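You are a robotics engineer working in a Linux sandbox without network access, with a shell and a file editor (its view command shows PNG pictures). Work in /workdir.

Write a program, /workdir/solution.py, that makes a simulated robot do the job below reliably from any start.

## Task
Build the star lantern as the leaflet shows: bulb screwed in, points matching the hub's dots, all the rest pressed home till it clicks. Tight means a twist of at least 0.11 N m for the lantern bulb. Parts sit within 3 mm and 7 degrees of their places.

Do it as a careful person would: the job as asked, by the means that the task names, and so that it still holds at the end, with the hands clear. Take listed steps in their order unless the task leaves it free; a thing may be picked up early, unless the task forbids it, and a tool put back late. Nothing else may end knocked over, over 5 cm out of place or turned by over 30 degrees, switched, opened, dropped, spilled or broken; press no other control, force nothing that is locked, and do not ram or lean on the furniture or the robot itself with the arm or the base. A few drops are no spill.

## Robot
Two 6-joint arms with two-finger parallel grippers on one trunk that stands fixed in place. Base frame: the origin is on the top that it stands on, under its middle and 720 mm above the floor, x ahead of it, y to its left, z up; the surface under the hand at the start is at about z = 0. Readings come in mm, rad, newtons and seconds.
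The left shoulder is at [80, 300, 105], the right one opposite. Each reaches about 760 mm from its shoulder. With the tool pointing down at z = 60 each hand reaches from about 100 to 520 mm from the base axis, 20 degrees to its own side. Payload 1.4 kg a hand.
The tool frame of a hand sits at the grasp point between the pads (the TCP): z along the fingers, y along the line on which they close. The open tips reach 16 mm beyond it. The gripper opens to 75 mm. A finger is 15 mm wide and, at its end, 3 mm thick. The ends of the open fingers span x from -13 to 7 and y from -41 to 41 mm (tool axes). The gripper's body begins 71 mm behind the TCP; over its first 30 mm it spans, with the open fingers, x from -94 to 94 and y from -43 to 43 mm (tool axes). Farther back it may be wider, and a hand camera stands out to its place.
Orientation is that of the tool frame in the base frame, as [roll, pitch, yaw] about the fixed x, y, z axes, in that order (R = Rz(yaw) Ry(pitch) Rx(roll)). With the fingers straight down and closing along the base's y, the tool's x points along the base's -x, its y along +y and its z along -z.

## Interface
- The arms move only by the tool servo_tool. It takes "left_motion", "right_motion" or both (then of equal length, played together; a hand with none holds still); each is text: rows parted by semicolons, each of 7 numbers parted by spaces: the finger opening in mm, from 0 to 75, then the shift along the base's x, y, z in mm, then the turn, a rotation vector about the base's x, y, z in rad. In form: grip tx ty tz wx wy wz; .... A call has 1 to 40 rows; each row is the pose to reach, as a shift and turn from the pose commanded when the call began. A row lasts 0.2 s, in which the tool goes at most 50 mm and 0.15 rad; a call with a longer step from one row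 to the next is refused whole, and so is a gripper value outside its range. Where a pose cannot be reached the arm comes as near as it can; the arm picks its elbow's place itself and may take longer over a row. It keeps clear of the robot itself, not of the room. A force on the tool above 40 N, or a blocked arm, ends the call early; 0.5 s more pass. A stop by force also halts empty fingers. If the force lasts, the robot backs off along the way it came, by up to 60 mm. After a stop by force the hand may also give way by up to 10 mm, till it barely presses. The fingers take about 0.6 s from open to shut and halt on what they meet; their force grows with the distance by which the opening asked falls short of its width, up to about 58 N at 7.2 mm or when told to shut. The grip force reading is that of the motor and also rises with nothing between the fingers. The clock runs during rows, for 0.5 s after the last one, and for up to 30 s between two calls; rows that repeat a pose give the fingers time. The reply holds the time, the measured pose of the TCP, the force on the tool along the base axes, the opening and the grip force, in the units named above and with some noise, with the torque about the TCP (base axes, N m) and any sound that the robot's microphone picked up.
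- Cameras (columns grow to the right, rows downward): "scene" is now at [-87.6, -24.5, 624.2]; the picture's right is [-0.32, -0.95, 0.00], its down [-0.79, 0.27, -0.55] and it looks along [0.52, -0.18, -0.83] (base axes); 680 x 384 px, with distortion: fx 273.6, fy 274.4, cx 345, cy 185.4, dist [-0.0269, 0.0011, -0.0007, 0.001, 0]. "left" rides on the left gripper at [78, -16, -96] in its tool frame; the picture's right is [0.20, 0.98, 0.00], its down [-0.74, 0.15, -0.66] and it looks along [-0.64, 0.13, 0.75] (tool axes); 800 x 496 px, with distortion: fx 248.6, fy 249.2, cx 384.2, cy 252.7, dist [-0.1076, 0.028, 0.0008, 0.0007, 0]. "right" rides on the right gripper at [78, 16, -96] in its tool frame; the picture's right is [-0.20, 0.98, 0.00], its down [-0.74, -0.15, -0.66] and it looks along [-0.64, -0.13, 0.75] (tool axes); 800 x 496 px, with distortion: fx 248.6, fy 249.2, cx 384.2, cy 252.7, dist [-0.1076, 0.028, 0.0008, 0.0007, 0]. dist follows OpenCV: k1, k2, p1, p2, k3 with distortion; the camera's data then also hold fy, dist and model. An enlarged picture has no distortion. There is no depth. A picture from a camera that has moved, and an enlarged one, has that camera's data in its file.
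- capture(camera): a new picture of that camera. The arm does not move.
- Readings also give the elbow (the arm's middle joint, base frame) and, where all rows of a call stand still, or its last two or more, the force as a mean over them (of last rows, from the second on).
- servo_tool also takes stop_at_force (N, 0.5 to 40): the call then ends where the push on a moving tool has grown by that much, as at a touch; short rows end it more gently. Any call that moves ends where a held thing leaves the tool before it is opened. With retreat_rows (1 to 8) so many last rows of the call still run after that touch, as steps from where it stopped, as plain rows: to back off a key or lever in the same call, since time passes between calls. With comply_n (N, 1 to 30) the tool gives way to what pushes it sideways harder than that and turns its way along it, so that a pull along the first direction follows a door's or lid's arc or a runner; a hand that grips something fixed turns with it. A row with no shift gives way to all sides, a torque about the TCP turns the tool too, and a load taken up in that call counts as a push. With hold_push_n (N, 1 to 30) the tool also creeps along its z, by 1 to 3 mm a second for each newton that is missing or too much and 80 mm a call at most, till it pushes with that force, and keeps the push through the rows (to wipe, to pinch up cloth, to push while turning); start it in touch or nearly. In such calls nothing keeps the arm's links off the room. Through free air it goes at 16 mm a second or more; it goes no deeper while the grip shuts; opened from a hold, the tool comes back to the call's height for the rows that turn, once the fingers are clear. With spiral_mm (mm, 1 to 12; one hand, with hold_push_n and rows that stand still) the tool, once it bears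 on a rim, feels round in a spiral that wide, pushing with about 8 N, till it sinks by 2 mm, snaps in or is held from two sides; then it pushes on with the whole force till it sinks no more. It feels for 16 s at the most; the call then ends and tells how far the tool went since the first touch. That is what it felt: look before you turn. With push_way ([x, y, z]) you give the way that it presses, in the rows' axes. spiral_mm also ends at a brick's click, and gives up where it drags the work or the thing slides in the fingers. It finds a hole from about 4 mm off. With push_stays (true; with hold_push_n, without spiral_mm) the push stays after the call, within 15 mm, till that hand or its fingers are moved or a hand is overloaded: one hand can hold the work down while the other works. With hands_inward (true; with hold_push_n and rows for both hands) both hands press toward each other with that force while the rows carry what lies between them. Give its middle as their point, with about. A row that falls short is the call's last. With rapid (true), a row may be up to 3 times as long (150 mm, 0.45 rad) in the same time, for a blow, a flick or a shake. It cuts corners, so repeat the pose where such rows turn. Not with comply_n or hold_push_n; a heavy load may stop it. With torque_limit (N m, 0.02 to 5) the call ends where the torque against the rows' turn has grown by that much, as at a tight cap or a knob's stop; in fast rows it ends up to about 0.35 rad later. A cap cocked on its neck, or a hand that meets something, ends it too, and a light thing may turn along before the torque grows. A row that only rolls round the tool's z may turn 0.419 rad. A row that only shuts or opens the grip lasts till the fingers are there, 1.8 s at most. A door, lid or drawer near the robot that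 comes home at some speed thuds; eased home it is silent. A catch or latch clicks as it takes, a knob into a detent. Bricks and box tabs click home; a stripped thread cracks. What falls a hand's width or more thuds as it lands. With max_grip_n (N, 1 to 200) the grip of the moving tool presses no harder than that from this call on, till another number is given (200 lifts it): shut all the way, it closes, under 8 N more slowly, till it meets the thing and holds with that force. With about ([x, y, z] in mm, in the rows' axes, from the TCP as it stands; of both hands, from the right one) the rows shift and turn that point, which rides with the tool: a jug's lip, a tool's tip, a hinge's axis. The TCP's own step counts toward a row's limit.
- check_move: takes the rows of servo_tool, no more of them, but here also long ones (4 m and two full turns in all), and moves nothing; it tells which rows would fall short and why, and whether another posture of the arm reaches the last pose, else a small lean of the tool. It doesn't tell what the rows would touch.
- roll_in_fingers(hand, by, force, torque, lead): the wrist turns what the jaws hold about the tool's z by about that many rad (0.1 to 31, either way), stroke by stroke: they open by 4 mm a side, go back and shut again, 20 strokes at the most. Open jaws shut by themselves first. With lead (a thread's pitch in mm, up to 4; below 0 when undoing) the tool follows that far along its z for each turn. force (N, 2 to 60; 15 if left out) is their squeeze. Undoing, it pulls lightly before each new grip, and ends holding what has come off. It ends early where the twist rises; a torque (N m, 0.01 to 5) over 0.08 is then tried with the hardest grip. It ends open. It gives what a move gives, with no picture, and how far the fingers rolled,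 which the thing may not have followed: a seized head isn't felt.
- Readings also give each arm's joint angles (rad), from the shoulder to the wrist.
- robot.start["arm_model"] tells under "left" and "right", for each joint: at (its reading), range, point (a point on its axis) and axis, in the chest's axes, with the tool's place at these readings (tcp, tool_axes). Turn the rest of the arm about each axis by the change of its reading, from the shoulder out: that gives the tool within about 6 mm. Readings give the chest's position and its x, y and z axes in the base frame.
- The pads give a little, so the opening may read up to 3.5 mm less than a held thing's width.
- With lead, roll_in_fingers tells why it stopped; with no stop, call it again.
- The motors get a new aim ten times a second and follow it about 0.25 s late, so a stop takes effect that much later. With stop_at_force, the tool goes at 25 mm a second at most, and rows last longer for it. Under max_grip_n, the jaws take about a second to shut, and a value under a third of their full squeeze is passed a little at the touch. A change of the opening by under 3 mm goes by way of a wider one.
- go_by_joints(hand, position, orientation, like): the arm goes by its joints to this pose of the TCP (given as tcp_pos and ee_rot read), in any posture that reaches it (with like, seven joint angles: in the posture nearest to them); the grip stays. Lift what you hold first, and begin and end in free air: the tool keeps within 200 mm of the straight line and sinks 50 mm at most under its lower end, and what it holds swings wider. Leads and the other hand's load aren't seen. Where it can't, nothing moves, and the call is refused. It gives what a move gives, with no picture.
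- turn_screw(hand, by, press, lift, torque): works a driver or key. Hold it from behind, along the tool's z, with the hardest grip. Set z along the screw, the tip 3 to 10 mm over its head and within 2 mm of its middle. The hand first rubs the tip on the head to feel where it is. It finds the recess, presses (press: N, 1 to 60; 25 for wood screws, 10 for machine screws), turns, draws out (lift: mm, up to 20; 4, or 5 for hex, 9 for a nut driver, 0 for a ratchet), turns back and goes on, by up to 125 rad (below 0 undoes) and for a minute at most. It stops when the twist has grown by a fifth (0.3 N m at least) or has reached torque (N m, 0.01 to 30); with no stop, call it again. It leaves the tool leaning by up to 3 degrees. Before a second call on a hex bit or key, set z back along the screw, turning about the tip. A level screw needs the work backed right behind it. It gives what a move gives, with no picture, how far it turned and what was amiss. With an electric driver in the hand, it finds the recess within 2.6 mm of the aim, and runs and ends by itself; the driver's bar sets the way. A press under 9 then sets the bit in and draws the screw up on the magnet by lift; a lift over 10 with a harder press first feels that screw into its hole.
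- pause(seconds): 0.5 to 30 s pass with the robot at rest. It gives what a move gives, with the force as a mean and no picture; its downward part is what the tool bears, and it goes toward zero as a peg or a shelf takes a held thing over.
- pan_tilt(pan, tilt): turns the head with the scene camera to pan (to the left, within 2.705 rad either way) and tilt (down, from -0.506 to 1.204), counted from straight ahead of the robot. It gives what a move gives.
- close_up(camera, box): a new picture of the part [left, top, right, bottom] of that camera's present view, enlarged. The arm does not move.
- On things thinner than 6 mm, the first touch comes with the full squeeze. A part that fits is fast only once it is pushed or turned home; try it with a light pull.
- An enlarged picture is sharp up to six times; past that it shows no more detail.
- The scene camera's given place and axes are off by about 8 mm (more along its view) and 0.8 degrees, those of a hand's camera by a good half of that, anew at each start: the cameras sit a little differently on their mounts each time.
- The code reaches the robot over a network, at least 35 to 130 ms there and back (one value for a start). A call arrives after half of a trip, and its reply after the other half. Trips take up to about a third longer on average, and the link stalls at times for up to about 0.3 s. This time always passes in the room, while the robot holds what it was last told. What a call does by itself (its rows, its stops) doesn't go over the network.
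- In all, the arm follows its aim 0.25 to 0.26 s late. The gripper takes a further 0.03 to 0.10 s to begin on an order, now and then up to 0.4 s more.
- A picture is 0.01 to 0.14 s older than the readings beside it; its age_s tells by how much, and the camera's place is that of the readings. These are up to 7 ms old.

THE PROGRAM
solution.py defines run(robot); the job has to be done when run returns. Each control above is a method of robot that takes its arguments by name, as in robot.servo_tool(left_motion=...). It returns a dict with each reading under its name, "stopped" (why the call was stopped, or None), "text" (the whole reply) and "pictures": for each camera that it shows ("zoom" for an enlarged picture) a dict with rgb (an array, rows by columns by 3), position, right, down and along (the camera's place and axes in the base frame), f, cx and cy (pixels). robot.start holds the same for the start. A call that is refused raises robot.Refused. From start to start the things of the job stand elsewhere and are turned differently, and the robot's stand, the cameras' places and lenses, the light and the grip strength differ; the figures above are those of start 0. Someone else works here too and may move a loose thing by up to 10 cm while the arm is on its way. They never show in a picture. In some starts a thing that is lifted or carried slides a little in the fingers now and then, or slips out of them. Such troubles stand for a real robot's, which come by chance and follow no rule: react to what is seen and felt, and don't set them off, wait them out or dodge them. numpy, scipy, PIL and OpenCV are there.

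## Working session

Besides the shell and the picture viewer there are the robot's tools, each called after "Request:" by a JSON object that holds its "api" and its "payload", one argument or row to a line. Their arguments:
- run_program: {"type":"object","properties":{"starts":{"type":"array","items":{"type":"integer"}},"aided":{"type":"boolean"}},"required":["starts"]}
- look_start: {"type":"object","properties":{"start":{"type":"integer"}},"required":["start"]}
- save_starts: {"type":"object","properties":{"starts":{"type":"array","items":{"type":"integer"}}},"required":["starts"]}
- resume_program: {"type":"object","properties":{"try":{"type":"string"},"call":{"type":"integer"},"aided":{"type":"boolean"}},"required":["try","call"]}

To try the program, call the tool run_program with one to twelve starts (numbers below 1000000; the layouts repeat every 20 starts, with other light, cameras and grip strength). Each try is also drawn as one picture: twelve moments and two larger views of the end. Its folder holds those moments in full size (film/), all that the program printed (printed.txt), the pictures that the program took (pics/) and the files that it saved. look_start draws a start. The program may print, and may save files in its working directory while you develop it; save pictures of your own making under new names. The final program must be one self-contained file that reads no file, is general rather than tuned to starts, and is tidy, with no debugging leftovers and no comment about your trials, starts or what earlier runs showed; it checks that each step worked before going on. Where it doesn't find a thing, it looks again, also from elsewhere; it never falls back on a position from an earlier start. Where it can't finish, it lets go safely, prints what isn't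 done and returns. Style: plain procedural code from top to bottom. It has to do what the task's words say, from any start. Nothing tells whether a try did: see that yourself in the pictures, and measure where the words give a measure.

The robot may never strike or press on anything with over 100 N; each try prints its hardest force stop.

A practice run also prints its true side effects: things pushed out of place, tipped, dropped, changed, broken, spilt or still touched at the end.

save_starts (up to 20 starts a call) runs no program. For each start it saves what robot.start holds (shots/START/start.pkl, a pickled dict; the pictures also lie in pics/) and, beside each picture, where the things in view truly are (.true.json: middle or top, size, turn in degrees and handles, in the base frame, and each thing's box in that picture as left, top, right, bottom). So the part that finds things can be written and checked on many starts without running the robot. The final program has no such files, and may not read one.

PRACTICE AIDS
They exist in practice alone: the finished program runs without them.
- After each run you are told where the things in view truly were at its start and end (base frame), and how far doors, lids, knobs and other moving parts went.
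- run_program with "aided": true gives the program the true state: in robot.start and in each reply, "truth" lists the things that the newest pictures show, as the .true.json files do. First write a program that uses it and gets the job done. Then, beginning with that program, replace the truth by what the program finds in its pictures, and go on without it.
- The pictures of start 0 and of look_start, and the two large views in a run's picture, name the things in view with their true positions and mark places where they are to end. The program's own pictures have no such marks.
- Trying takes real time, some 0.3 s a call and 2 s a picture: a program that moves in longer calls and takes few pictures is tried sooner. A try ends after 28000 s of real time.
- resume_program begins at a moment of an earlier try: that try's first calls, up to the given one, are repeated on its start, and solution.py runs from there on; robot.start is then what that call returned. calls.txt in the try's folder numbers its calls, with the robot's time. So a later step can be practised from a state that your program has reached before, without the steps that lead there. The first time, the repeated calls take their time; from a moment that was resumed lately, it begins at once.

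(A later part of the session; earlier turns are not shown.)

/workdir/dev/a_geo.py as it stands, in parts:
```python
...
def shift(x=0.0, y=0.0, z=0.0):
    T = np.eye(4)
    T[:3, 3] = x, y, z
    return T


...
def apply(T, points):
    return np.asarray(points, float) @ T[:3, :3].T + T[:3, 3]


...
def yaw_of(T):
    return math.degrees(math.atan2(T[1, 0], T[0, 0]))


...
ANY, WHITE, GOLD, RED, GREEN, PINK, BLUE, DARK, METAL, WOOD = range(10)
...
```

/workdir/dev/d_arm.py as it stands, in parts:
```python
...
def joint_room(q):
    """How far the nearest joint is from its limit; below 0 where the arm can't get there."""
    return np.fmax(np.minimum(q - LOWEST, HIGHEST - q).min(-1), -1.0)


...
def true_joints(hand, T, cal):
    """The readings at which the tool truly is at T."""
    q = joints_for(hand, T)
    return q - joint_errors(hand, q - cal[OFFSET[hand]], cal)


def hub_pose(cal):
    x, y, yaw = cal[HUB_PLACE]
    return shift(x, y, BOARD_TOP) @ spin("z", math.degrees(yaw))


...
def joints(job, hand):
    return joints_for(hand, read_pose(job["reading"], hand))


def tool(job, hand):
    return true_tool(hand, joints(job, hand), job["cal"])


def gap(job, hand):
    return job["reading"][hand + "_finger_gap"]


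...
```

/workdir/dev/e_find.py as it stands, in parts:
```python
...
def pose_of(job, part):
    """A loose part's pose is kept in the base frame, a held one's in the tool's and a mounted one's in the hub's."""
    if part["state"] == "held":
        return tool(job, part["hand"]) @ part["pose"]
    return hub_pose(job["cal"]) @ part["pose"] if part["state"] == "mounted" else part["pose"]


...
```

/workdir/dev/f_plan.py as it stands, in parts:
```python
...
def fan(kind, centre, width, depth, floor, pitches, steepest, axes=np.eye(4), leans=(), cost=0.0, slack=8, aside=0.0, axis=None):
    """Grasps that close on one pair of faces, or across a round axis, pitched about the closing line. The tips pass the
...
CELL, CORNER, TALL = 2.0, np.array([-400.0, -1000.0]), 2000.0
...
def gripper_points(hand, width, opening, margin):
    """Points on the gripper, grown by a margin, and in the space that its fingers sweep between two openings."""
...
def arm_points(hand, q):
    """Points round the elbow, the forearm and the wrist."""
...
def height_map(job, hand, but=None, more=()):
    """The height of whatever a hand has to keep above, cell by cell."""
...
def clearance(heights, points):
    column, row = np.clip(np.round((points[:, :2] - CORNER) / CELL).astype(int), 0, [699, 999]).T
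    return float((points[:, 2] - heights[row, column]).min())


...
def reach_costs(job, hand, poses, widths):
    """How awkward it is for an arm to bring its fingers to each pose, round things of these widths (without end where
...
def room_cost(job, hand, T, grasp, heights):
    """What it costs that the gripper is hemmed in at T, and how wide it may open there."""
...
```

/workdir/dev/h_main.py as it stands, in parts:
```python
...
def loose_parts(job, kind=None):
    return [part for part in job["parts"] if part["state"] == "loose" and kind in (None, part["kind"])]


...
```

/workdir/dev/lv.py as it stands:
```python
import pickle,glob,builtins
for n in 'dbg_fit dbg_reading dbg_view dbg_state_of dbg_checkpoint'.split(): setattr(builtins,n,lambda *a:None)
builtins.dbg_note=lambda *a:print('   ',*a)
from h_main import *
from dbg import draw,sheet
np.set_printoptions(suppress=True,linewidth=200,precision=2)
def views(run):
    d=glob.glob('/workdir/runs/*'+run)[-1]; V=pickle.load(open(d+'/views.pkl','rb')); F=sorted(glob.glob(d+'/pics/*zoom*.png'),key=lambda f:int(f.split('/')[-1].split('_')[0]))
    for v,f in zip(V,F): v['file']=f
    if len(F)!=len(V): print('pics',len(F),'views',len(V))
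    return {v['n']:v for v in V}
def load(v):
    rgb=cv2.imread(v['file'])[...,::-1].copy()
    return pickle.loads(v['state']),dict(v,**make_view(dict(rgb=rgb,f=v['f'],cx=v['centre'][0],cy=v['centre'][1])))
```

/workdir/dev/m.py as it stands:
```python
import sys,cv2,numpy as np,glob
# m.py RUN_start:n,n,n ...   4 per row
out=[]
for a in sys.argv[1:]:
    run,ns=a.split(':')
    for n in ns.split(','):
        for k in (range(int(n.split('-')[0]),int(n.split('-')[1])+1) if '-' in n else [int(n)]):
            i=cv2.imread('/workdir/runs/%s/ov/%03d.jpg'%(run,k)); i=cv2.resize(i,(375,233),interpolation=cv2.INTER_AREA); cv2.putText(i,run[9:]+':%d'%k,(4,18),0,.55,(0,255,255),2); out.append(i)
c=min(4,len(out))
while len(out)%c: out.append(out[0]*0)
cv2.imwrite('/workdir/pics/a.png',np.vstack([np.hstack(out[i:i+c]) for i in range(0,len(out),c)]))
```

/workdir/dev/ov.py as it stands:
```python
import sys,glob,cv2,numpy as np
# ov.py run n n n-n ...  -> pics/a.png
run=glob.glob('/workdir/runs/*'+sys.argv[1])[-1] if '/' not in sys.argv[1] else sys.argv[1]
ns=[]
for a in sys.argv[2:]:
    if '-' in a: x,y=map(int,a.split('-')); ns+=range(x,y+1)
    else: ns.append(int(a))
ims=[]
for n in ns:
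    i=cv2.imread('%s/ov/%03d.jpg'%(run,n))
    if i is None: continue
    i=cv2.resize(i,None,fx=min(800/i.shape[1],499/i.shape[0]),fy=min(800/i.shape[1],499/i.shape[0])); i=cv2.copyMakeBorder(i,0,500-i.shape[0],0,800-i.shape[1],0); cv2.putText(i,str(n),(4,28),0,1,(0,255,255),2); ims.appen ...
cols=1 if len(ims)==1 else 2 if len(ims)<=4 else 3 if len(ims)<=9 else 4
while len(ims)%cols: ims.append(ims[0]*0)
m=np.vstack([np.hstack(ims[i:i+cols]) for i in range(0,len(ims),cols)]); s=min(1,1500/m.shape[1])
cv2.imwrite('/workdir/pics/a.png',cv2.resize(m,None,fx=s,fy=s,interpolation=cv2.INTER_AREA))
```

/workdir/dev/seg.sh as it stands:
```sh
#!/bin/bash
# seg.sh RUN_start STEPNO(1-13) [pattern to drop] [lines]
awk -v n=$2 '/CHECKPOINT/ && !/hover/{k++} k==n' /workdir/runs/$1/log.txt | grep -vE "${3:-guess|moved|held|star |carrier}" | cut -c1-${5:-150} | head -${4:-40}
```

View /workdir/runs/019_start4/film.png

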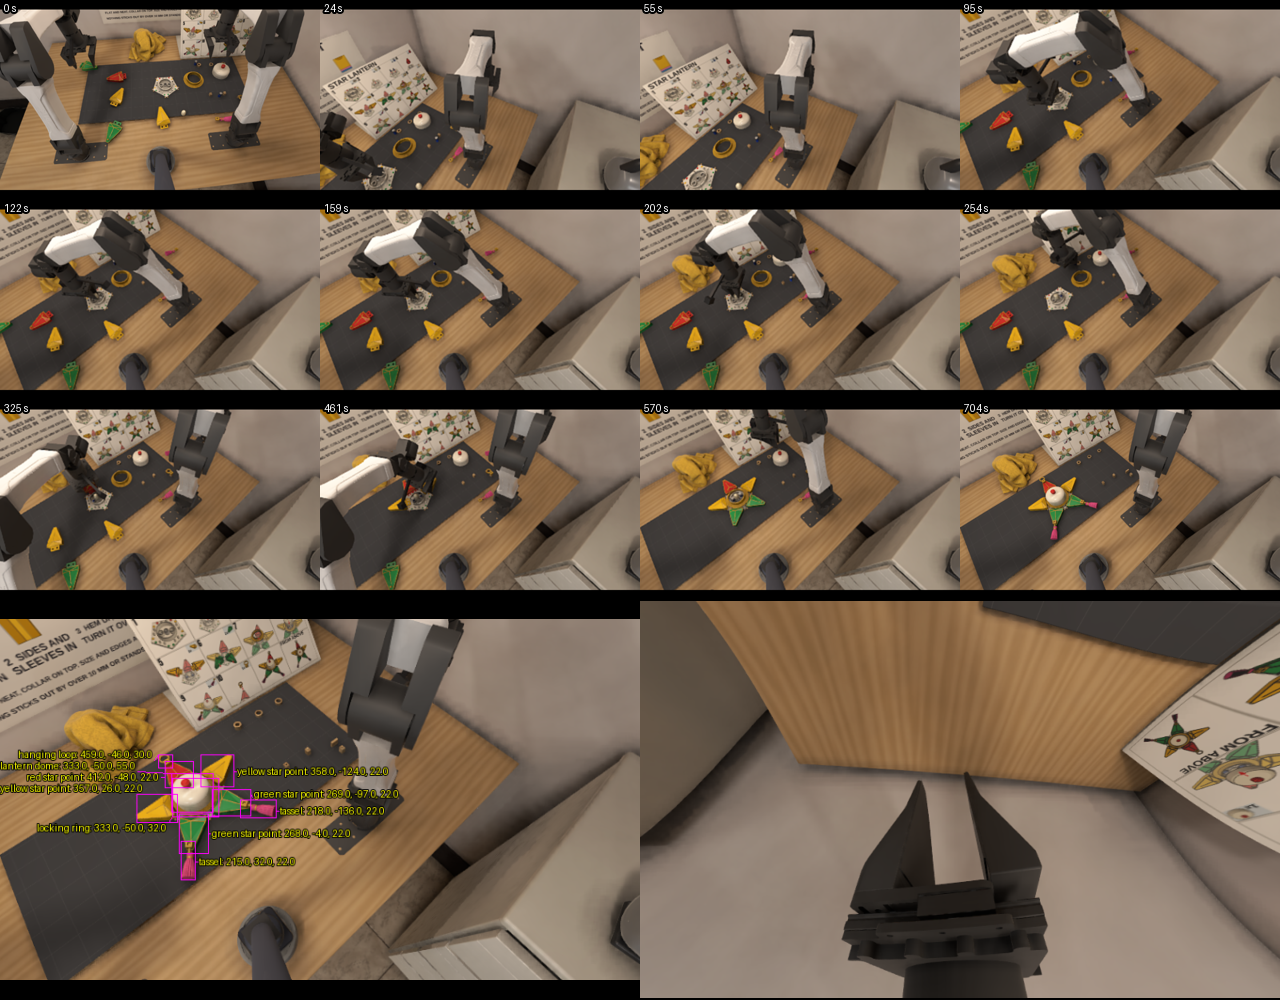

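```bash
cd /workdir/dev; ./seg.sh 019_start16 1 "guess|moved|held|star " 50 130; ./seg.sh 019_start16 2 "guess|moved|held" 30 130; for s in 0 1 2 3 4 5 6 7 11 13; do echo $s $(grep turned /workdir/runs/019_start$s/log.txt | sed -E 's/.*\(\[[0-9.]+, [-0-9.]+, ([0-9]+).0\].*/\1/'); done
```

```text
[54 57s p34] CHECKPOINT bulb real 97
[54 57s p34] PLAN bulb right (18, 0, 0, 0) 0 0.0 True [ 370. -108.   20.] [0. 0. 1.]
[56 61s p35] seen from above bulb [2.2 0.4 0.8] [ 0.3 -0.4  0. ] 0.003634422463292062 0
[58 62s p36] approach 22 quality 0.86 off [0.7 0.  1.2]
[60 63s p37] approach 0 quality 0.88 off [0.1 0.4 0.5]
[61 65s p37] gripped bulb 16.6 28.4
[65 68s p39] CHECKPOINT hover bulb real 120
[71 74s p41]   >> bulb touch [-2.5 -1.4  0.2] [ 0.3 10.3  0. ] [ 1.   -0.02  0.  ] 10
[73 78s p42]   >> bulb felt in [-1.   0.1 -4.2] [0.2 2.1 0. ]
[77 81s p44] socket [-1.1  0.1] [-1.   0.1]
[83 86s p46] RESULT bulb 0.75 0.75 [-0.4  0.   3.8] [0.1 0.4 0. ]
[85 91s p46] SWAY
[87 92s p46] SWAY
[89 94s p46] SWAY
[91 95s p46] SWAY
[96 107s p47] turned 190 17.3 [-0.03, 0.02, 0.08] ([383.0, -100.0, 39.0], 160.0, 1)
[105 126s p47] turned 379 17.2 [-0.05, 0.08, 0.07] ([383.0, -100.0, 38.0], -28.0, 1)
[114 146s p47] turned 569 17.0 [-0.11, 0.01, 0.07] ([383.0, -99.0, 38.0], 143.0, 1)
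[123 165s p47] turned 758 16.9 [-0.02, 0.01, 0.04] ([383.0, -99.0, 37.0], -45.0, 1)
[132 184s p47] turned 947 17.3 [0.03, -0.11, 0.12] ([383.0, -99.0, 36.0], 126.0, 2)
[140 203s p47] turned 1136 17.2 [-0.12, 0.03, 0.16] ([383.0, -100.0, 34.0], -1.0, 0)
[147 215s p47] twist False 1.7 [0.12, -0.14, 0.2] ([383.0, -100.0, 34.0], -2.0, 0)
[148 217s p47] twist False 1.3 [0.18, -0.1, 0.27] ([383.0, -100.0, 34.0], -3.0, 1)
[149 218s p47] twist False 1.4 [0.07, -0.06, 0.24] ([383.0, -100.0, 35.0], -4.0, 1)
[150 219s p47] twist False 1.2 [0.13, -0.09, 0.28] ([383.0, -100.0, 35.0], -6.0, 1)
[151 221s p47] twist False 1.1 [0.06, -0.06, 0.24] ([383.0, -100.0, 35.0], -7.0, 1)
[152 222s p47] twist False 1.0 [0.05, -0.07, 0.26] ([383.0, -100.0, 35.0], -8.0, 1)
[153 224s p47] twist False 1.0 [0.05, -0.15, 0.26] ([383.0, -100.0, 35.0], -8.0, 1)
[154 225s p47] twist True 0.6 [0.05, -0.03, 0.29] ([383.0, -100.0, 35.0], -9.0, 1)
[157 228s p47] STEP bulb True 171s
[157 228s p47] CHECKPOINT battery real 369
[157 228s p47] PLAN battery right (12, 0, 0, 0) 0 4.4 True [ 370. -127.   14.] [0. 0. 1.]
[158 233s p47] late [ 0.004  0.008 -0.012  0.028  0.003 -0.004]
[160 234s p48] seen from above battery [ 1.6 -5.9  0.8] [-0.3  0.5 -0. ] 0.03936618788200307 0
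[162 235s p49] approach 15 quality 0.76 off [-0.2  0.3 -0.3]
[164 236s p50] approach 0 quality 0.71 off [-0.7  0.3  1.1]
[165 238s p50] gripped battery 11.1 26.4
[169 243s p52] star 0.67 [-1.   0.6 -0.9] [ 0.3 -0.5 -0.7]
[169 243s p52] CHECKPOINT hover battery real 390
[171 244s p53] star 0.59 [ 0.3 -1.7 -0.7] [-0.4 -0.1  0.3]
[175 248s p54] star 0.56 [-0.8 -0.8 -1.2] [-0.5 -0.   0.5]
[175 248s p54]   >> battery touch [ 4.6 -1.6  4.9] [-5.4  0.7 -0. ] [ 0.23 -0.97 -0.  ] 12
[177 252s p55] star 0.59 [-1.4  0.5 -2.4] [-0.4  0.1  0.8]
[177 252s p55]   >> battery felt in [ 5.4 -0.6  2.9] [0.5 0.3 0. ]
[180 255s p56] star 0.58 [-1.   0.7  0.5] [-0.3 -0.3  0.9]
[184 258s p57] star 0.57 [-1.4  1.2 -1.6] [-0.2 -0.2  1. ]
[184 258s p57]   >> battery touch [-2.5  3.2  4.8] [  2.6 -11.8   0. ] [-0.97 -0.23 -0.01] 12
[186 262s p58] star 0.59 [-1.5  0.9 -2.5] [-0.4  0.1  0.9]
[186 262s p58]   >> battery felt in [2.8 0.1 4.2] [ 0.6 -0.5  0. ]
[188 267s p59] star 0.58 [-1.6  0.9 -1.9] [-0.4 -0.1  0.8]
[188 267s p59]   >> battery wiggled [ 2.8 -0.1  4.2] [ 0.6 -0.2  0. ]
[190 269s p60] star 0.59 [-0.9  0.7 -1.3] [-0.4 -0.   0.8]
[192 270s p61] star 0.58 [-2.3  0.7 -0.3] [-0.3  0.1  0.8]
[192 270s p61] socket [ 0.7 -2.7] [ 0.5 -2.8]
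[194 271s p62] star 0.59 [-1.7  0.7 -1.6] [-0.3  0.1  0.8]
[195 273s p62]   >> battery press 3 clicks 0 [ 2.5 -0.1  2.3] [ 0.5 -0.7  0. ]
[196 274s p62]   >> battery press 7 clicks 0 [ 3.5 -0.3  1.1] [ 0.3 -0.6  0. ]
[197 276s p62]   >> battery press 12 clicks 0 [ 4.7 -0.8 -1.9] [-0.  -0.4  0. ]
[198 277s p62]   >> battery press 18 clicks 0 [ 7.  -1.8 -5.8] [-0.6  0.1 -0. ]
[199 278s p62]   >> battery press 26 clicks 0 [  7.4  -5.3 -12.1] [-1.2  1.2 -0. ]
0 39 39 37 37 36 35 34
1 41 39 38 37 36 34 34
2 39 38 37 36 35 34 34
3 39 39 38 37 36 35
4 39 39 37 37 35 35
5 40 39 38 36 36 35
6 39 38 37 36 35 35
7 39 39 38 37 35 35
11 39 38 37 37 35 35
13 40 39 38 37 36 35
```

```bash
cd /workdir/dev; python3 m.py 019_start16:48-55,58,61,62,63; grep -E "^\[(16[0-9]|17[0-5]) " /workdir/runs/019_start16/log.txt | cut -c1-150
```

```text
[160 234s p48]    guess battery score 0.96 quality 0.80 sure 0.88 [ 323.3 -444.    24.5] [ 0.01 -0.02  1.  ]
[160 234s p48]    guess battery score 0.97 quality 0.81 sure 0.89 [ 323.3 -444.1   24.4] [ 0.   -0.02  1.  ]
[160 234s p48] seen from above battery [ 1.6 -5.9  0.8] [-0.3  0.5 -0. ] 0.03936618788200307 0
[161 235s p48] moved, off by [-0.7 -0.3 -0.5] [ 0.3 -0.2 -0.1]
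[162 235s p49] approach 15 quality 0.76 off [-0.2  0.3 -0.3]
[163 236s p49] moved, off by [-0.9 -0.2  1. ] [ 0.   0.4 -0. ]
[164 236s p50] approach 0 quality 0.71 off [-0.7  0.3  1.1]
[165 238s p50] gripped battery 11.1 26.4
[167 239s p51] held battery 0.47 [ 0.  -0.1 -1.4] [ 1.1 -6.5  0. ]
[169 243s p52] held battery 0.51 [ 0. -0. -0.] [-0.  0.  0.]
[169 243s p52] star 0.67 [-1.   0.6 -0.9] [ 0.3 -0.5 -0.7]
[169 243s p52] CHECKPOINT hover battery real 390
[170 244s p52] moved, off by [ 0.5 -0.7 -0.2] [-0.7  0.5 -0.1]
[171 244s p53] held battery 0.36 [-0.  0. -0.] [-0.  0. -0.]
[171 244s p53] star 0.59 [ 0.3 -1.7 -0.7] [-0.4 -0.1  0.3]
[173 246s p53] moved, off by [-1.8 -0.6 -2.4] [-0.   0.4 -0.1]
[175 248s p54] held battery 0.48 [ 2.   0.3 -6.4] [  3.  -17.    0.4]
[175 248s p54] star 0.56 [-0.8 -0.8 -1.2] [-0.5 -0.   0.5]
[175 248s p54]   >> battery touch [ 4.6 -1.6  4.9] [-5.4  0.7 -0. ] [ 0.23 -0.97 -0.  ] 12
```

View /workdir/pics/a.png

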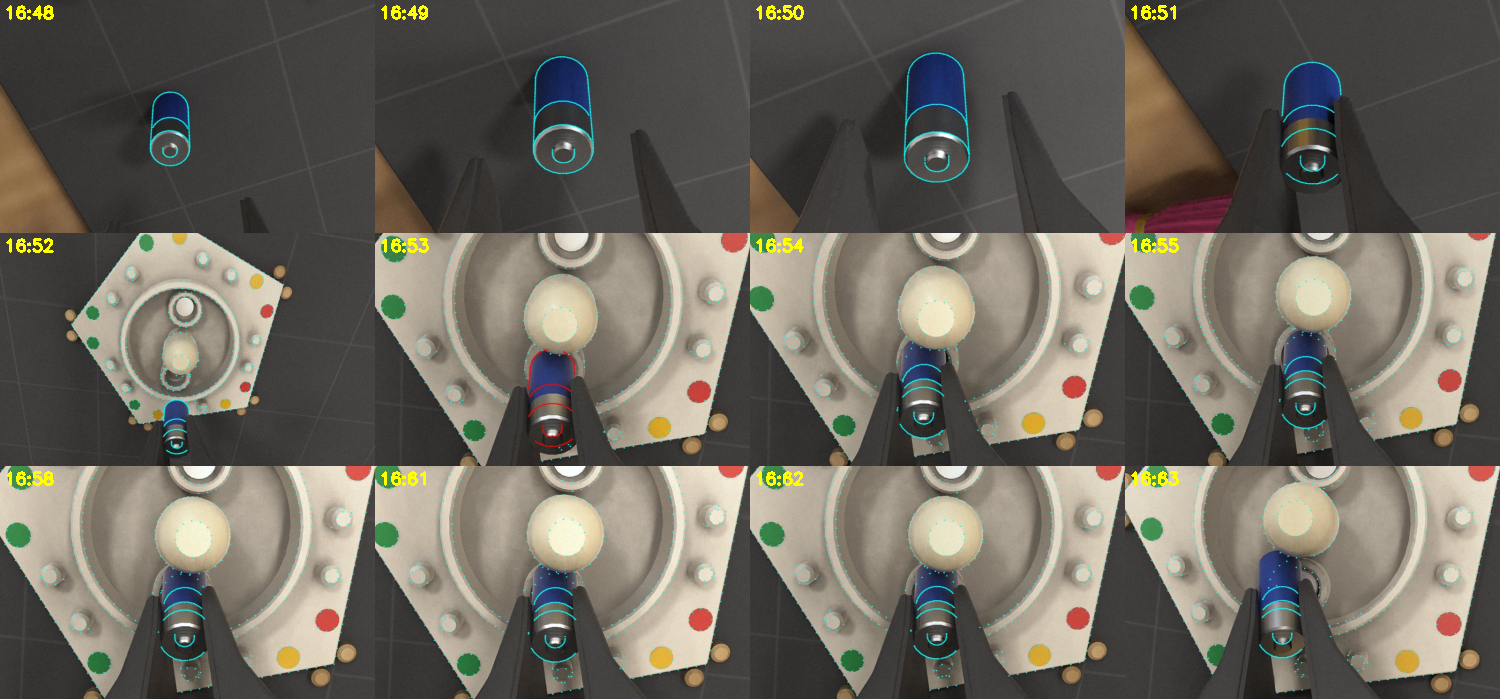

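```bash
cd /workdir/dev; python3 ov.py 019_start16 50 51 53 54; for s in 0 2 3 4 5 6 7 11 13; do echo "== $s"; grep -A1 "gripped battery" /workdir/runs/019_start$s/log.txt | grep held | cut -c1-100; done; grep -h "held battery" /workdir/runs/019_start*/log.txt | awk '{print $6}' | sort -n | awk '{a[NR]=$1} END{print NR, a[int(NR*.05)], a[int(NR*.25)], a[int(NR*.5)], a[int(NR*.9)]}'
```

```text
== 0
[235 334s p60] held battery 0.63 [ 0.1 -0.4 -0.5] [-0.7  0.   0. ]
[265 368s p69] held battery 0.77 [ 0.1 -0.3 -0.2] [0.1 0.1 0.1]
== 2
[181 267s p52] held battery 0.71 [ 0.3  0.5 -0.4] [-0.   0.2  0.1]
[212 298s p62] held battery 0.81 [ 0.   0.6 -0.4] [0.8 0.4 0.2]
== 3
[156 231s p51] held battery 0.64 [-0.1 -0.9  0.8] [-1.   3.1 -0.1]
[182 264s p60] held battery 0.63 [-0.1 -0.7 -1.8] [-0.7 -3.2  0. ]
== 4
[152 229s p52] held battery 0.89 [-1.3 -0.4 -1.5] [-1.  -0.3  0.9]
== 5
[245 334s p83] held battery 0.76 [-1.2 -0.4 -0.9] [-1.1  0.1  0. ]
== 6
[237 307s p94] held battery 0.79 [-0.  -0.5 -0.7] [0.  0.  0.1]
[268 342s p104] held battery 0.77 [ 0.3 -0.5 -0.6] [0.1 0.2 0. ]
== 7
[205 271s p53] held battery 0.78 [-0.1 -0.3  0.2] [ 0.2 -0.1 -0. ]
[233 304s p63] held battery 0.65 [-0.6 -0.6 -2.8] [-0.5 -0.1  0.1]
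== 11
[238 328s p81] held battery 0.74 [ 0.3 -0.4 -0.2] [-0.2 -1.4  0.1]
== 13
[178 260s p64] held battery 0.70 [-1.  -0.4 -1.3] [ 0.3 -0.1 -0. ]
[206 291s p73] held battery 0.73 [ 0.4 -0.4 -0.5] [-0.3 -1.6  0.1]
178 0.45 0.60 0.66 0.84
```

View /workdir/pics/a.png

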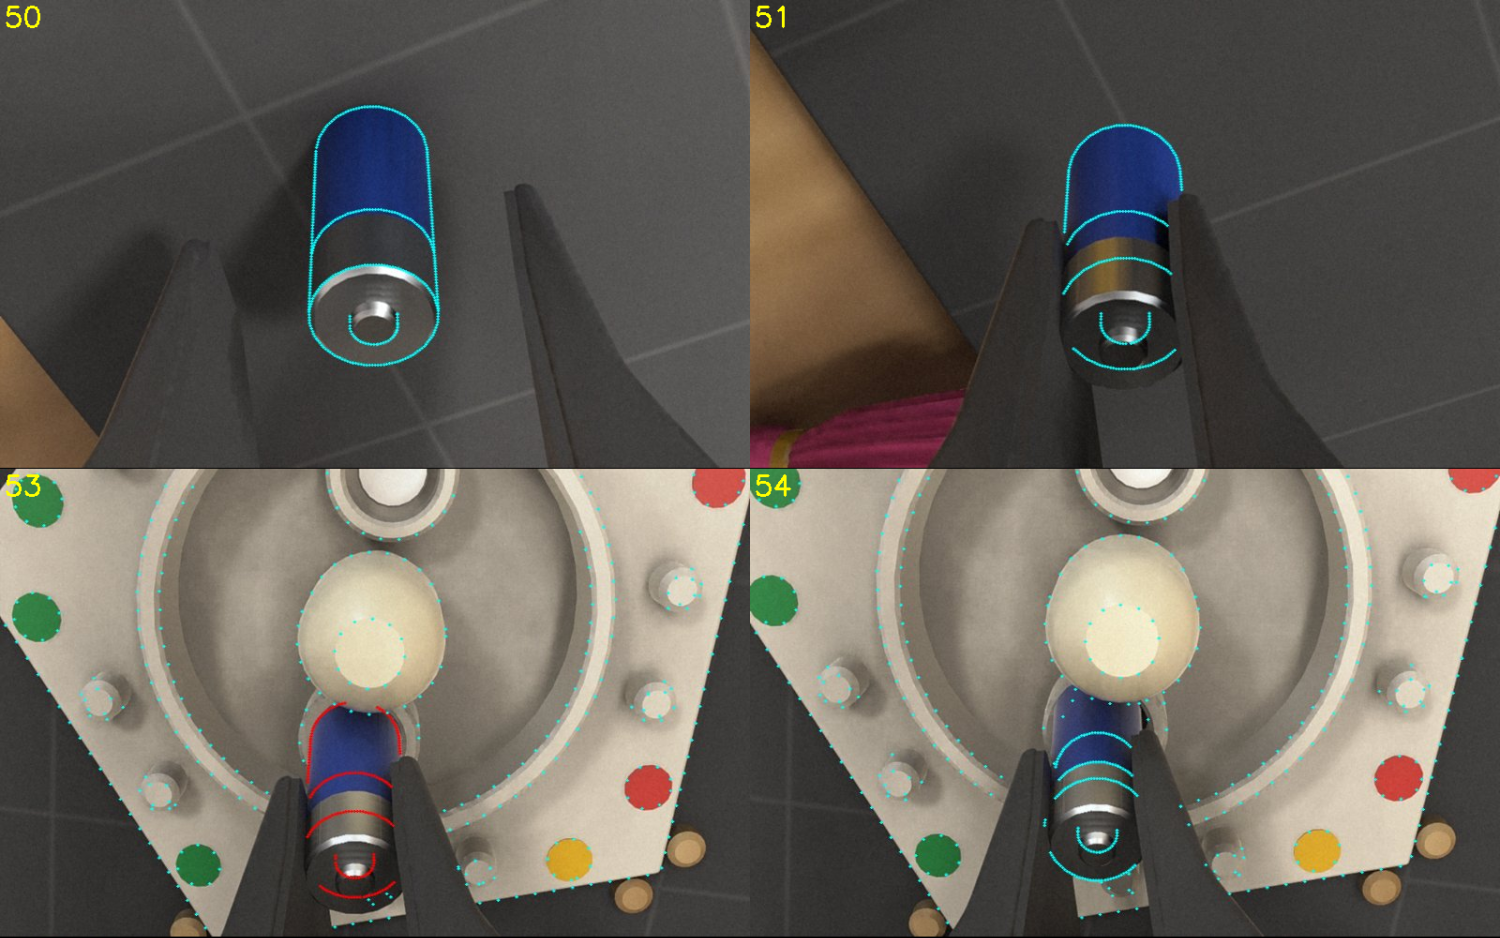

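```bash
cd /workdir/dev; ./seg.sh 019_start1 2 "guess|moved|held" 16 170; echo; ./seg.sh 019_start5 3 "guess|moved|held" 40 150; echo; ./seg.sh 019_start6 6 "guess|held" 50 150
```

```text
[190 283s p57] CHECKPOINT battery real 441
[190 283s p57] PLAN battery right (12, 0, 0, 15) 0 4.9 True [ 389. -212.   14.] [0. 0. 1.]
[192 286s p58] seen from above battery [3.5 6.2 4.4] [ 0.   0.8 -0. ] 4.644904175365016 0
[195 288s p59] approach 16 quality 0.52 off [-1.1  1.   1.6]
[197 289s p60] approach 0 quality 0.68 off [-2.8  1.6  1.9]
[199 291s p61] approach 0 quality 0.44 off [-0.9 -0.5  0.8]
[200 293s p61] gripped battery 11.0 25.6
[202 294s p62] no way right [-0.06162564  0.32328139  1.70966812  1.207399    1.22604474  1.3597668 ] True
[202 294s p62] no way right [-0.06162564  0.32328139  1.70966812  1.207399    1.22604474  1.3597668 ] True
[202 294s p62] CHECKPOINT hover battery real 460
[203 296s p62] no way right [-0.19698147  1.03287476  0.6767365   1.49936664  1.83979387 -1.46974643] True
[203 296s p62] no way right [-0.19698147  1.03287476  0.6767365   1.49936664  1.83979387 -1.46974643] True
[210 303s p63] PLAN battery right (12, 0, 0, -30) 0 5.4 True [ 389. -212.   14.] [0. 0. 1.]
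[210 303s p63] no way right [-0.4663542   0.76553818  0.89544826  1.26163018  1.12237003 -1.00703904] True
[210 303s p63] PLAN battery right (12, 0, 0, -30) 0 5.5 True [ 389. -212.   14.] [0. 0. 1.]
[210 303s p63] no way right [-0.42655844  0.59562767  1.19711377  0.92868743  1.32894423 -0.44871667] True

[262 355s p88] CHECKPOINT battery real 546
[262 355s p88] PLAN battery right (12, 0, 0, 0) 0 1.6 True [ 378. -183.   14.] [0. 0. 1.]
[290 388s p102] no way right None True
[295 396s p104] no way left None True
[296 398s p104] late [-0.001  0.019 -0.025  0.013  0.002  0.001]
[299 402s p105] no way right None True
[310 414s p111] PLAN battery right (12, 0, 0, 0) 0 1.6 True [ 378. -183.   14.] [0. 0. 1.]
[338 444s p125] no way right None True
[343 452s p127] no way left None True
[346 457s p128] no way right None True
[351 464s p130] late [ 0.001  0.013 -0.031  0.012  0.     0.001]
[358 469s p134] PLAN battery right (12, 0, 0, 0) 0 1.6 True [ 378. -183.   14.] [0. 0. 1.]
[386 499s p148] no way right None True
[391 507s p150] no way left None True
[394 512s p151] no way right None True
[405 524s p157] PLAN battery right (12, 0, 0, 0) 0 1.6 True [ 378. -183.   14.] [0. 0. 1.]
[433 554s p171] no way right None True
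[438 562s p173] no way left None True
[441 568s p174] no way right None True
[452 580s p180] PLAN battery right (12, 0, 0, 0) 0 1.6 True [ 378. -183.   14.] [0. 0. 1.]
[479 610s p193] late [ 0.004  0.026  0.    -0.009  0.002 -0.008]
[481 610s p194] no way right None True
[486 618s p196] no way left None True
[489 624s p197] no way right None True
[500 635s p203] PLAN battery right (12, 0, 0, 0) 0 1.6 True [ 378. -183.   14.] [0. 0. 1.]
[528 665s p217] no way right None True
[533 673s p219] no way left None True
[536 678s p220] no way right None True
[547 690s p226] PLAN battery right (12, 0, 0, 0) 0 1.6 True [ 378. -183.   14.] [0. 0. 1.]
[575 719s p240] no way right None True
[580 727s p242] no way left None True
[583 732s p243] no way right None True
[594 744s p249] PLAN battery right (12, 0, 0, 0) 0 1.6 True [ 378. -183.   14.] [0. 0. 1.]
[622 774s p263] no way right None True
[627 782s p265] no way left None True
[630 787s p266] no way right None True
[641 798s p272] PLAN battery right (12, 0, 0, 0) 0 1.6 True [ 378. -183.   14.] [0. 0. 1.]
[669 828s p286] no way right None True
[674 836s p288] no way left None True
[677 841s p289] no way right None True

[410 520s p147] CHECKPOINT yellow point real 864
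[410 520s p147] NO PLAN yellow point [(array([642., 115.,  14.]), array([0.02, 0.  , 1.  ]))]
[413 528s p148] NO PLAN yellow point [(array([641., 113.,  11.]), array([0.03, 0.  , 1.  ]))]
[441 557s p162] no way right None True
[447 565s p165] NO PLAN yellow point [(array([644., 114.,  10.]), array([0.02, 0.01, 1.  ]))]
[449 568s p166] NO PLAN yellow point [(array([643., 113.,   9.]), array([0.02, 0.  , 1.  ]))]
[478 597s p181] no way right None True
[482 605s p182] late [ 0.004  0.026 -0.016  0.007  0.001 -0.018]
[485 605s p184] NO PLAN yellow point [(array([642., 114.,  10.]), array([0.03, 0.01, 1.  ]))]
[487 608s p185] NO PLAN yellow point [(array([642., 112.,  10.]), array([ 0.02, -0.01,  1.  ]))]
[489 611s p186] NO PLAN yellow point [(array([649., 115.,   5.]), array([-0.02,  0.01,  1.  ]))]
[489 611s p186] STEP yellow point False 92s
[490 614s p186] END real 1040
```

```bash
cd /workdir/dev; python3 m.py 019_start1:58,61,62,63 019_start5:89,90,109,110 019_start6:148,149,165,166; grep -E "^\[(26[2-9]) " /workdir/runs/019_start5/log.txt | cut -c1-150 | head -20; grep STOCK /workdir/runs/019_start5/log.txt | grep batt
```

```text
[262 355s p88] star 0.60 [ 0.7 -1.   0.5] [-0.  -0.1  1. ]
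[262 355s p88] RESULT battery 0.65 0.20 [ 0.1  0.8 -2.1] [ 5.9 -0.2  0. ]
[262 355s p88] STEP battery True 32s
[262 355s p88] CHECKPOINT battery real 546
[262 355s p88] PLAN battery right (12, 0, 0, 0) 0 1.6 True [ 378. -183.   14.] [0. 0. 1.]
[118 132s p66] STOCK battery [ 247. -420.   24.] [ 0. -0.  1.]
[118 132s p66] STOCK battery [ 145. -478.   15.] [-0.03  0.05  1.  ]
```

View /workdir/pics/a.png

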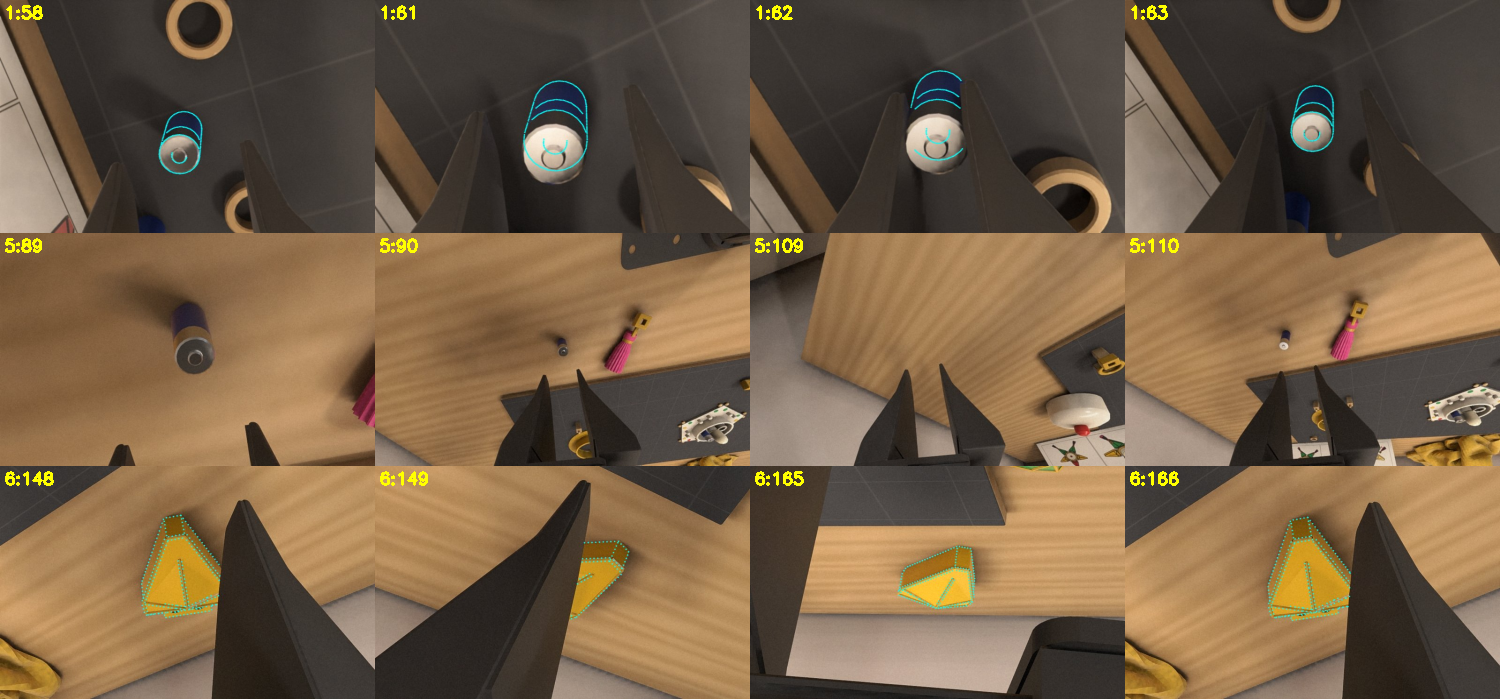

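```bash
cd /workdir/dev; cat > /tmp/t.py <<'EOF'
from lv import *
V=views('019_start6'); job,view=load(V[165])
part=loose_parts(job,'yellow point')[0]; print(part['pose'].round(2), yaw_of(part['pose']))
hand='left'; h=height_map(job,hand,part)
gs=fan('yellow point',(5.5,0,10),54,4.5,5.5,(0,-24,24,-33,33,-40,40,-48,48,-56,56,-64,64),25,leans=(6,12,18))
c,goals=reach_costs(job,hand,part['pose']@np.array([g['tool'] for g in gs]),np.array([54.]*len(gs)))
for g,cc,T in zip(gs,c,goals):
    r=joint_room(true_joints(hand,T,job['cal']))
    if r>-0.5: print(g['key'],g['lean'],round(cc,1),round(r,2),true_joints(hand,T,job['cal']).round(2),round(T[2,3]-(part['pose']@g['tool'])[2,3],1),room_cost(job,hand,T,g,h))
print(sorted({g['key'] for g in gs}))
V=views('019_start5')
for n in (89,110):
    job,view=load(V[n]); rgb=view['rgb']
    for p in ([(405,170),(400,200),(420,185),(410,215),(300,300)] if n==89 else [(342,216),(343,222)]): print(n,p,rgb[p[1],p[0]],cv2.cvtColor(rgb[p[1]-2:p[1]+3,p[0]-2:p[0]+3].astype(np.float32).mean((0,1))[None,None],cv2.COLOR_RGB2HSV)[0,0],view['maps'][BLUE][p[1],p[0]])
EOF
PYTHONPATH=. python3 /tmp/t.py
```

```text
Traceback (most recent call last):
  File "/tmp/t.py", line 1, in <module>
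    from lv import *
  File "/workdir/dev/lv.py", line 4, in <module>
    from h_main import *
  File "/workdir/dev/h_main.py", line 1, in <module>
    from g2_mount import *
  File "/workdir/dev/g2_mount.py", line 1, in <module>
    from g_skills import *
  File "/workdir/dev/g_skills.py", line 1, in <module>
    from f_plan import *
  File "/workdir/dev/f_plan.py", line 1, in <module>
    from e_find import *
  File "/workdir/dev/e_find.py", line 1, in <module>
    from d_arm import *
  File "/workdir/dev/d_arm.py", line 1, in <module>
    from b_kit import *
  File "/workdir/dev/b_kit.py", line 1, in <module>
    from a_geo import *
  File "/workdir/dev/a_geo.py", line 4, in <module>
    import cv2
ModuleNotFoundError: No module named 'cv2'
```

```bash
cd /workdir/dev; cat > r <<'EOF'
#!/bin/bash
cd /workdir/dev; cat > _t.py; python3 _t.py "$@"
EOF
chmod +x r; ./r < /tmp/t.py
```

```text
Traceback (most recent call last):
  File "/workdir/dev/_t.py", line 3, in <module>
    part=loose_parts(job,'yellow point')[0]; print(part['pose'].round(2), yaw_of(part['pose']))
         ~~~~~~~~~~~~~~~~~~~~~~~~~~~~~~~^^^
IndexError: list index out of range
```

```bash
cd /workdir/dev; sed -i 's/V\[165\]/V[166]/' /tmp/t.py; ./r < /tmp/t.py
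```

```text
[[ -0.87  -0.49   0.03 668.7 ]
 [  0.49  -0.87  -0.01  99.65]
 [  0.02   0.01   1.    -4.15]
 [  0.     0.     0.     1.  ]] 150.4208892147785
(54, 0, 180, -40) 0 inf -0.09 [-0.27  1.2   0.46  0.84  1.41 -0.16] 3.0 (4, 60)
(54, 0, 180, -40) -6 inf 0.03 [-0.3   1.14  0.58  0.76  1.51 -0.2 ] 5.8 (4, 60)
(54, 0, 180, -40) -12 inf 0.12 [-0.33  1.1   0.67  0.7   1.6  -0.25] 9.0 (4, 60)
(54, 0, 180, -40) -18 inf 0.19 [-0.36  1.06  0.74  0.64  1.7  -0.29] 12.1 (4, 60)
(54, 0, 180, -48) 0 9.1 0.45 [-0.26  0.96  1.    0.4   1.38 -0.15] 3.2 (inf, None)
(54, 0, 180, -48) 6 inf 0.4 [-0.23  0.99  0.95  0.44  1.29 -0.09] 6.5 (inf, None)
(54, 0, 180, -48) 12 inf 0.34 [-0.2   1.02  0.89  0.49  1.2  -0.03] 9.7 (4, 60)
(54, 0, 180, -48) 18 inf 0.27 [-0.18  1.05  0.82  0.53  1.11  0.02] 12.7 (4, 60)
(54, 0, 180, -48) -6 inf 0.49 [-0.29  0.94  1.04  0.37  1.47 -0.2 ] 6.0 (inf, None)
(54, 0, 180, -48) -12 inf 0.53 [-0.32  0.92  1.08  0.33  1.56 -0.26] 9.2 (inf, None)
(54, 0, 180, -48) -18 inf 0.57 [-0.34  0.9   1.12  0.29  1.65 -0.32] 12.3 (inf, None)
(54, 0, 180, -56) 0 10.4 0.73 [-0.25  0.86  1.28  0.08  1.35 -0.12] 3.3 (inf, None)
(54, 0, 180, -56) 6 inf 0.69 [-0.22  0.88  1.24  0.11  1.27 -0.06] 6.6 (inf, None)
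(54, 0, 180, -56) 12 inf 0.66 [-0.2   0.89  1.21  0.14  1.19  0.01] 9.7 (inf, None)
(54, 0, 180, -56) 18 inf 0.62 [-0.17  0.91  1.17  0.16  1.11  0.09] 12.7 (inf, None)
(54, 0, 180, -56) -6 inf 0.76 [-0.28  0.85  1.31  0.06  1.43 -0.19] 6.1 (inf, None)
(54, 0, 180, -56) -12 inf 0.79 [-0.3   0.83  1.34  0.03  1.51 -0.26] 9.3 (inf, None)
(54, 0, 180, -56) -18 inf 0.81 [-0.33  0.82  1.36 -0.01  1.59 -0.34] 12.3 (inf, None)
(54, 0, 180, -64) 0 11.4 0.93 [-0.24  0.82  1.48 -0.22  1.33 -0.1 ] 3.2 (inf, None)
(54, 0, 180, -64) 6 inf 0.9 [-0.22  0.83  1.45 -0.19  1.26 -0.02] 6.5 (inf, None)
(54, 0, 180, -64) 12 inf 0.88 [-0.19  0.84  1.43 -0.17  1.19  0.07] 9.6 (inf, None)
(54, 0, 180, -64) 18 inf 0.83 [-0.17  0.85  1.4  -0.16  1.13  0.15] 12.7 (inf, None)
(54, 0, 180, -64) -6 inf 0.95 [-0.26  0.8   1.5  -0.23  1.39 -0.18] 6.0 (inf, None)
(54, 0, 180, -64) -12 inf 0.97 [-0.29  0.79  1.52 -0.25  1.46 -0.26] 9.2 (inf, None)
(54, 0, 180, -64) -18 inf 0.99 [-0.31  0.78  1.54 -0.28  1.52 -0.34] 12.2 (inf, None)
[(54, 0, 0, -64), (54, 0, 0, -56), (54, 0, 0, -48), (54, 0, 0, -40), (54, 0, 0, -33), (54, 0, 0, -24), (54, 0, 0, 0), (54, 0, 0, 24), (54, 0, 0, 33), (54, 0, 0, 40), (54, 0, 0, 48), (54, 0, 0, 56), (54, 0, 0, 64), (54, 0, 180, -64), (54, 0, 180, -56), (54, 0, 180, -48), (54, 0, 180, -40), (54, 0, 180, -33), (54, 0, 180, -24), (54, 0, 180, 0), (54, 0, 180, 24), (54, 0, 180, 33), (54, 0, 180, 40), (54, 0, 180, 48), (54, 0, 180, 56), (54, 0, 180, 64)]
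pics 399 views 402
89 (405, 170) [72 67 63] [24.52  0.13 75.16] 0.0
89 (400, 200) [73 68 64] [26.09  0.13 73.4 ] 0.0
89 (420, 185) [74 68 64] [20.51  0.13 73.52] 0.0
89 (410, 215) [73 68 64] [24.05  0.13 75.48] 0.0
89 (300, 300) [74 67 64] [21.75  0.13 74.44] 0.0
110 (342, 216) [103  75  48] [ 29.48   0.54 103.56] 0.0
110 (343, 222) [101  77  49] [ 29.26   0.52 102.6 ] 0.0
```

```bash
cd /workdir/dev; ./r <<'EOF'
from lv import *
for n,ps in ((89,[(405,170),(400,190),(420,175),(390,160),(410,215),(300,300),(415,265)]),(110,[(342,216),(343,222)])):
    rgb=cv2.imread('/workdir/runs/019_start5/ov/%03d.jpg'%n)[...,::-1]
    for p in ps: print(n,p,rgb[p[1],p[0]],cv2.cvtColor(rgb[p[1]-2:p[1]+3,p[0]-2:p[0]+3].astype(np.float32).mean((0,1))[None,None],cv2.COLOR_RGB2HSV)[0,0])
EOF
ls /workdir/runs/019_start5/pics | head -5;  ls /workdir/runs/019_start5/pics | tail -3
```

```text
89 (405, 170) [42 34 47] [278.51   0.26  45.76]
89 (400, 190) [43 37 51] [268.73   0.3   47.56]
89 (420, 175) [54 44 53] [309.29   0.19  50.2 ]
89 (390, 160) [41 34 42] [288.89   0.24  40.88]
89 (410, 215) [107  77  49] [ 29.24   0.53 106.24]
89 (300, 300) [129  95  60] [ 30.43   0.52 132.64]
89 (415, 265) [55 48 40] [32.1   0.28 55.68]
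110 (342, 216) [30 27 48] [251.     0.4   48.04]
110 (343, 222) [36 28 49] [268.44   0.36  44.48]
000_left.json
000_left.png
000_right.json
000_right.png
000_scene.json
937_zoom.png
938_zoom.json
938_zoom.png
```

```bash
cd /workdir/dev; ./r <<'EOF'
from lv import *
V=views('019_start1'); job,view=load(V[62]); hand='right'
print(tool(job,hand).round(2), joints(job,hand), gap(job,hand), hub_pose(job['cal'])[:3,3])
h=height_map(job,hand)
for m in (10,1):
    P=apply(tool(job,hand),gripper_points(hand,15,15,m)); print(m,clearance(h,P),clearance(h,arm_points(hand,joints(job,hand))))
    column, row = np.clip(np.round((P[:, :2] - CORNER) / CELL).astype(int), 0, [699, 999]).T
    c=P[:,2]-h[row,column]; i=np.argsort(c)[:3]; print(P[i],c[i],gripper_points(hand,15,15,m)[i])
for z in (0,20,40,60,80): print(z, joint_room(true_joints(hand,shift(z=z)@tool(job,hand),job['cal'])))
EOF
```

```text
pics 66 views 67
[[  -0.24   -0.97   -0.07  524.2 ]
 [  -0.93    0.25   -0.27 -469.76]
 [   0.28    0.     -0.96   43.13]
 [   0.      0.      0.      1.  ]] [-0.2   1.04  0.69  1.49  1.85 -1.47] 11.0 [ 388.4  -193.98    9.  ]
10 -48.24176060070553 78.97515526861986
[[ 606.35 -369.81   71.46]
 [ 602.95 -382.83   75.34]
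 [ 599.56 -395.84   79.22]] [-48.24 -31.06 -27.18] [[-105.  -54.  -60.]
 [ -91.  -54.  -60.]
 [ -77.  -54.  -60.]]
1 -10.46206090089035 78.97515526861986
[[ 596.13 -373.49   82.64]
 [ 543.38 -452.72   40.04]
 [ 537.82 -451.27   40.06]] [-10.46   3.26   3.35] [[-96.   -45.   -69.  ]
 [-21.35 -14.24  -3.  ]
 [-21.35  -8.5   -3.  ]]
0 0.04783256030307603
20 -0.05731900315234495
40 -1.0
60 -1.0
80 -1.0
```

```bash
cd /workdir/dev; ./r <<'EOF'
from lv import *
V=views('019_start1'); hand='right'
for n in (58,59,60,61,62):
    job=pickle.loads(V[n]['state']); h=height_map(job,hand,[p for p in job['parts'] if p['kind']=='battery'][0]); T=tool(job,hand)
    print(n,T[:3,3].round(1),T[:3,0].round(2),T[:3,2].round(2),joints(job,hand),[clearance(h,apply(T,gripper_points(hand,12,28,m))) for m in (5,1)],[yaw_of(pose_of(job,p)) for p in job['parts'] if p['kind']=='battery'])
EOF
grep -E "^\[(19[0-9]|20[0-2]) " /workdir/runs/019_start1/log.txt | cut -c1-150
```

```text
pics 66 views 67
58 [ 517.9 -476.6   90.7] [-0.1  -0.96  0.26] [-0.02 -0.26 -0.96] [-0.22  0.89  0.78  1.49  1.83 -1.65] [50.38885426871758, 56.84873510825916] [9.192037037974655, 12.125025495003802]
59 [ 524.5 -471.9   62.7] [-0.1  -0.96  0.27] [-0.03 -0.27 -0.96] [-0.2   0.92  0.84  1.41  1.84 -1.64] [20.60671071808541, 23.037562980196938] [9.18374259403799, 12.125025495003802]
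60 [ 524.8 -472.8   45.9] [-0.12 -0.97  0.2 ] [-0.   -0.2  -0.98] [-0.23  0.91  0.9   1.34  1.77 -1.64] [5.879679608574122, 8.003086464256434] [8.080471515829432, 12.125025495003802]
61 [ 524.9 -469.6   43.4] [-0.25 -0.93  0.27] [-0.06 -0.26 -0.96] [-0.2   1.03  0.71  1.47  1.84 -1.47] [-27.23791817756768, -9.022555339338624] [0.30807203684800644, 12.125025495003802]
62 [ 524.2 -469.8   43.1] [-0.24 -0.93  0.28] [-0.07 -0.27 -0.96] [-0.2   1.04  0.69  1.49  1.85 -1.47] [-28.73082005295666, -10.46206090089035] [-8.564269726970515, 12.125025495003802]
[190 283s p57] STEP bulb True 209s
[190 283s p57] CHECKPOINT battery real 441
[190 283s p57] PLAN battery right (12, 0, 0, 15) 0 4.9 True [ 389. -212.   14.] [0. 0. 1.]
[192 286s p58]    guess battery score 0.91 quality 0.83 sure 0.87 [ 522.6 -476.1   27.8] [-0.01 -0.01  1.  ]
[192 286s p58]    guess battery score 0.92 quality 0.85 sure 0.88 [ 522.6 -476.1   28. ] [-0.   -0.01  1.  ]
[192 286s p58] seen from above battery [3.5 6.2 4.4] [ 0.   0.8 -0. ] 4.644904175365016 0
[194 288s p58] moved, off by [ 1.4 -0.   0.8] [-0.1 -0.2  0.1]
[195 288s p59] approach 16 quality 0.52 off [-1.1  1.   1.6]
[196 289s p59] moved, off by [ 1.5 -0.8  0.3] [-0.2 -0.1 -0. ]
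[197 289s p60] approach 0 quality 0.68 off [-2.8  1.6  1.9]
[198 291s p60] moved, off by [0.4 0.  0.3] [ 0.2 -0.2 -0.1]
[199 291s p61] approach 0 quality 0.44 off [-0.9 -0.5  0.8]
[200 293s p61] gripped battery 11.0 25.6
[202 294s p62] held battery 0.47 [-0.7 -0.1  0.6] [ 1.6 -0.1  0.5]
[202 294s p62] no way right [-0.06162564  0.32328139  1.70966812  1.207399    1.22604474  1.3597668 ] True
[202 294s p62] no way right [-0.06162564  0.32328139  1.70966812  1.207399    1.22604474  1.3597668 ] True
[202 294s p62] CHECKPOINT hover battery real 460
```

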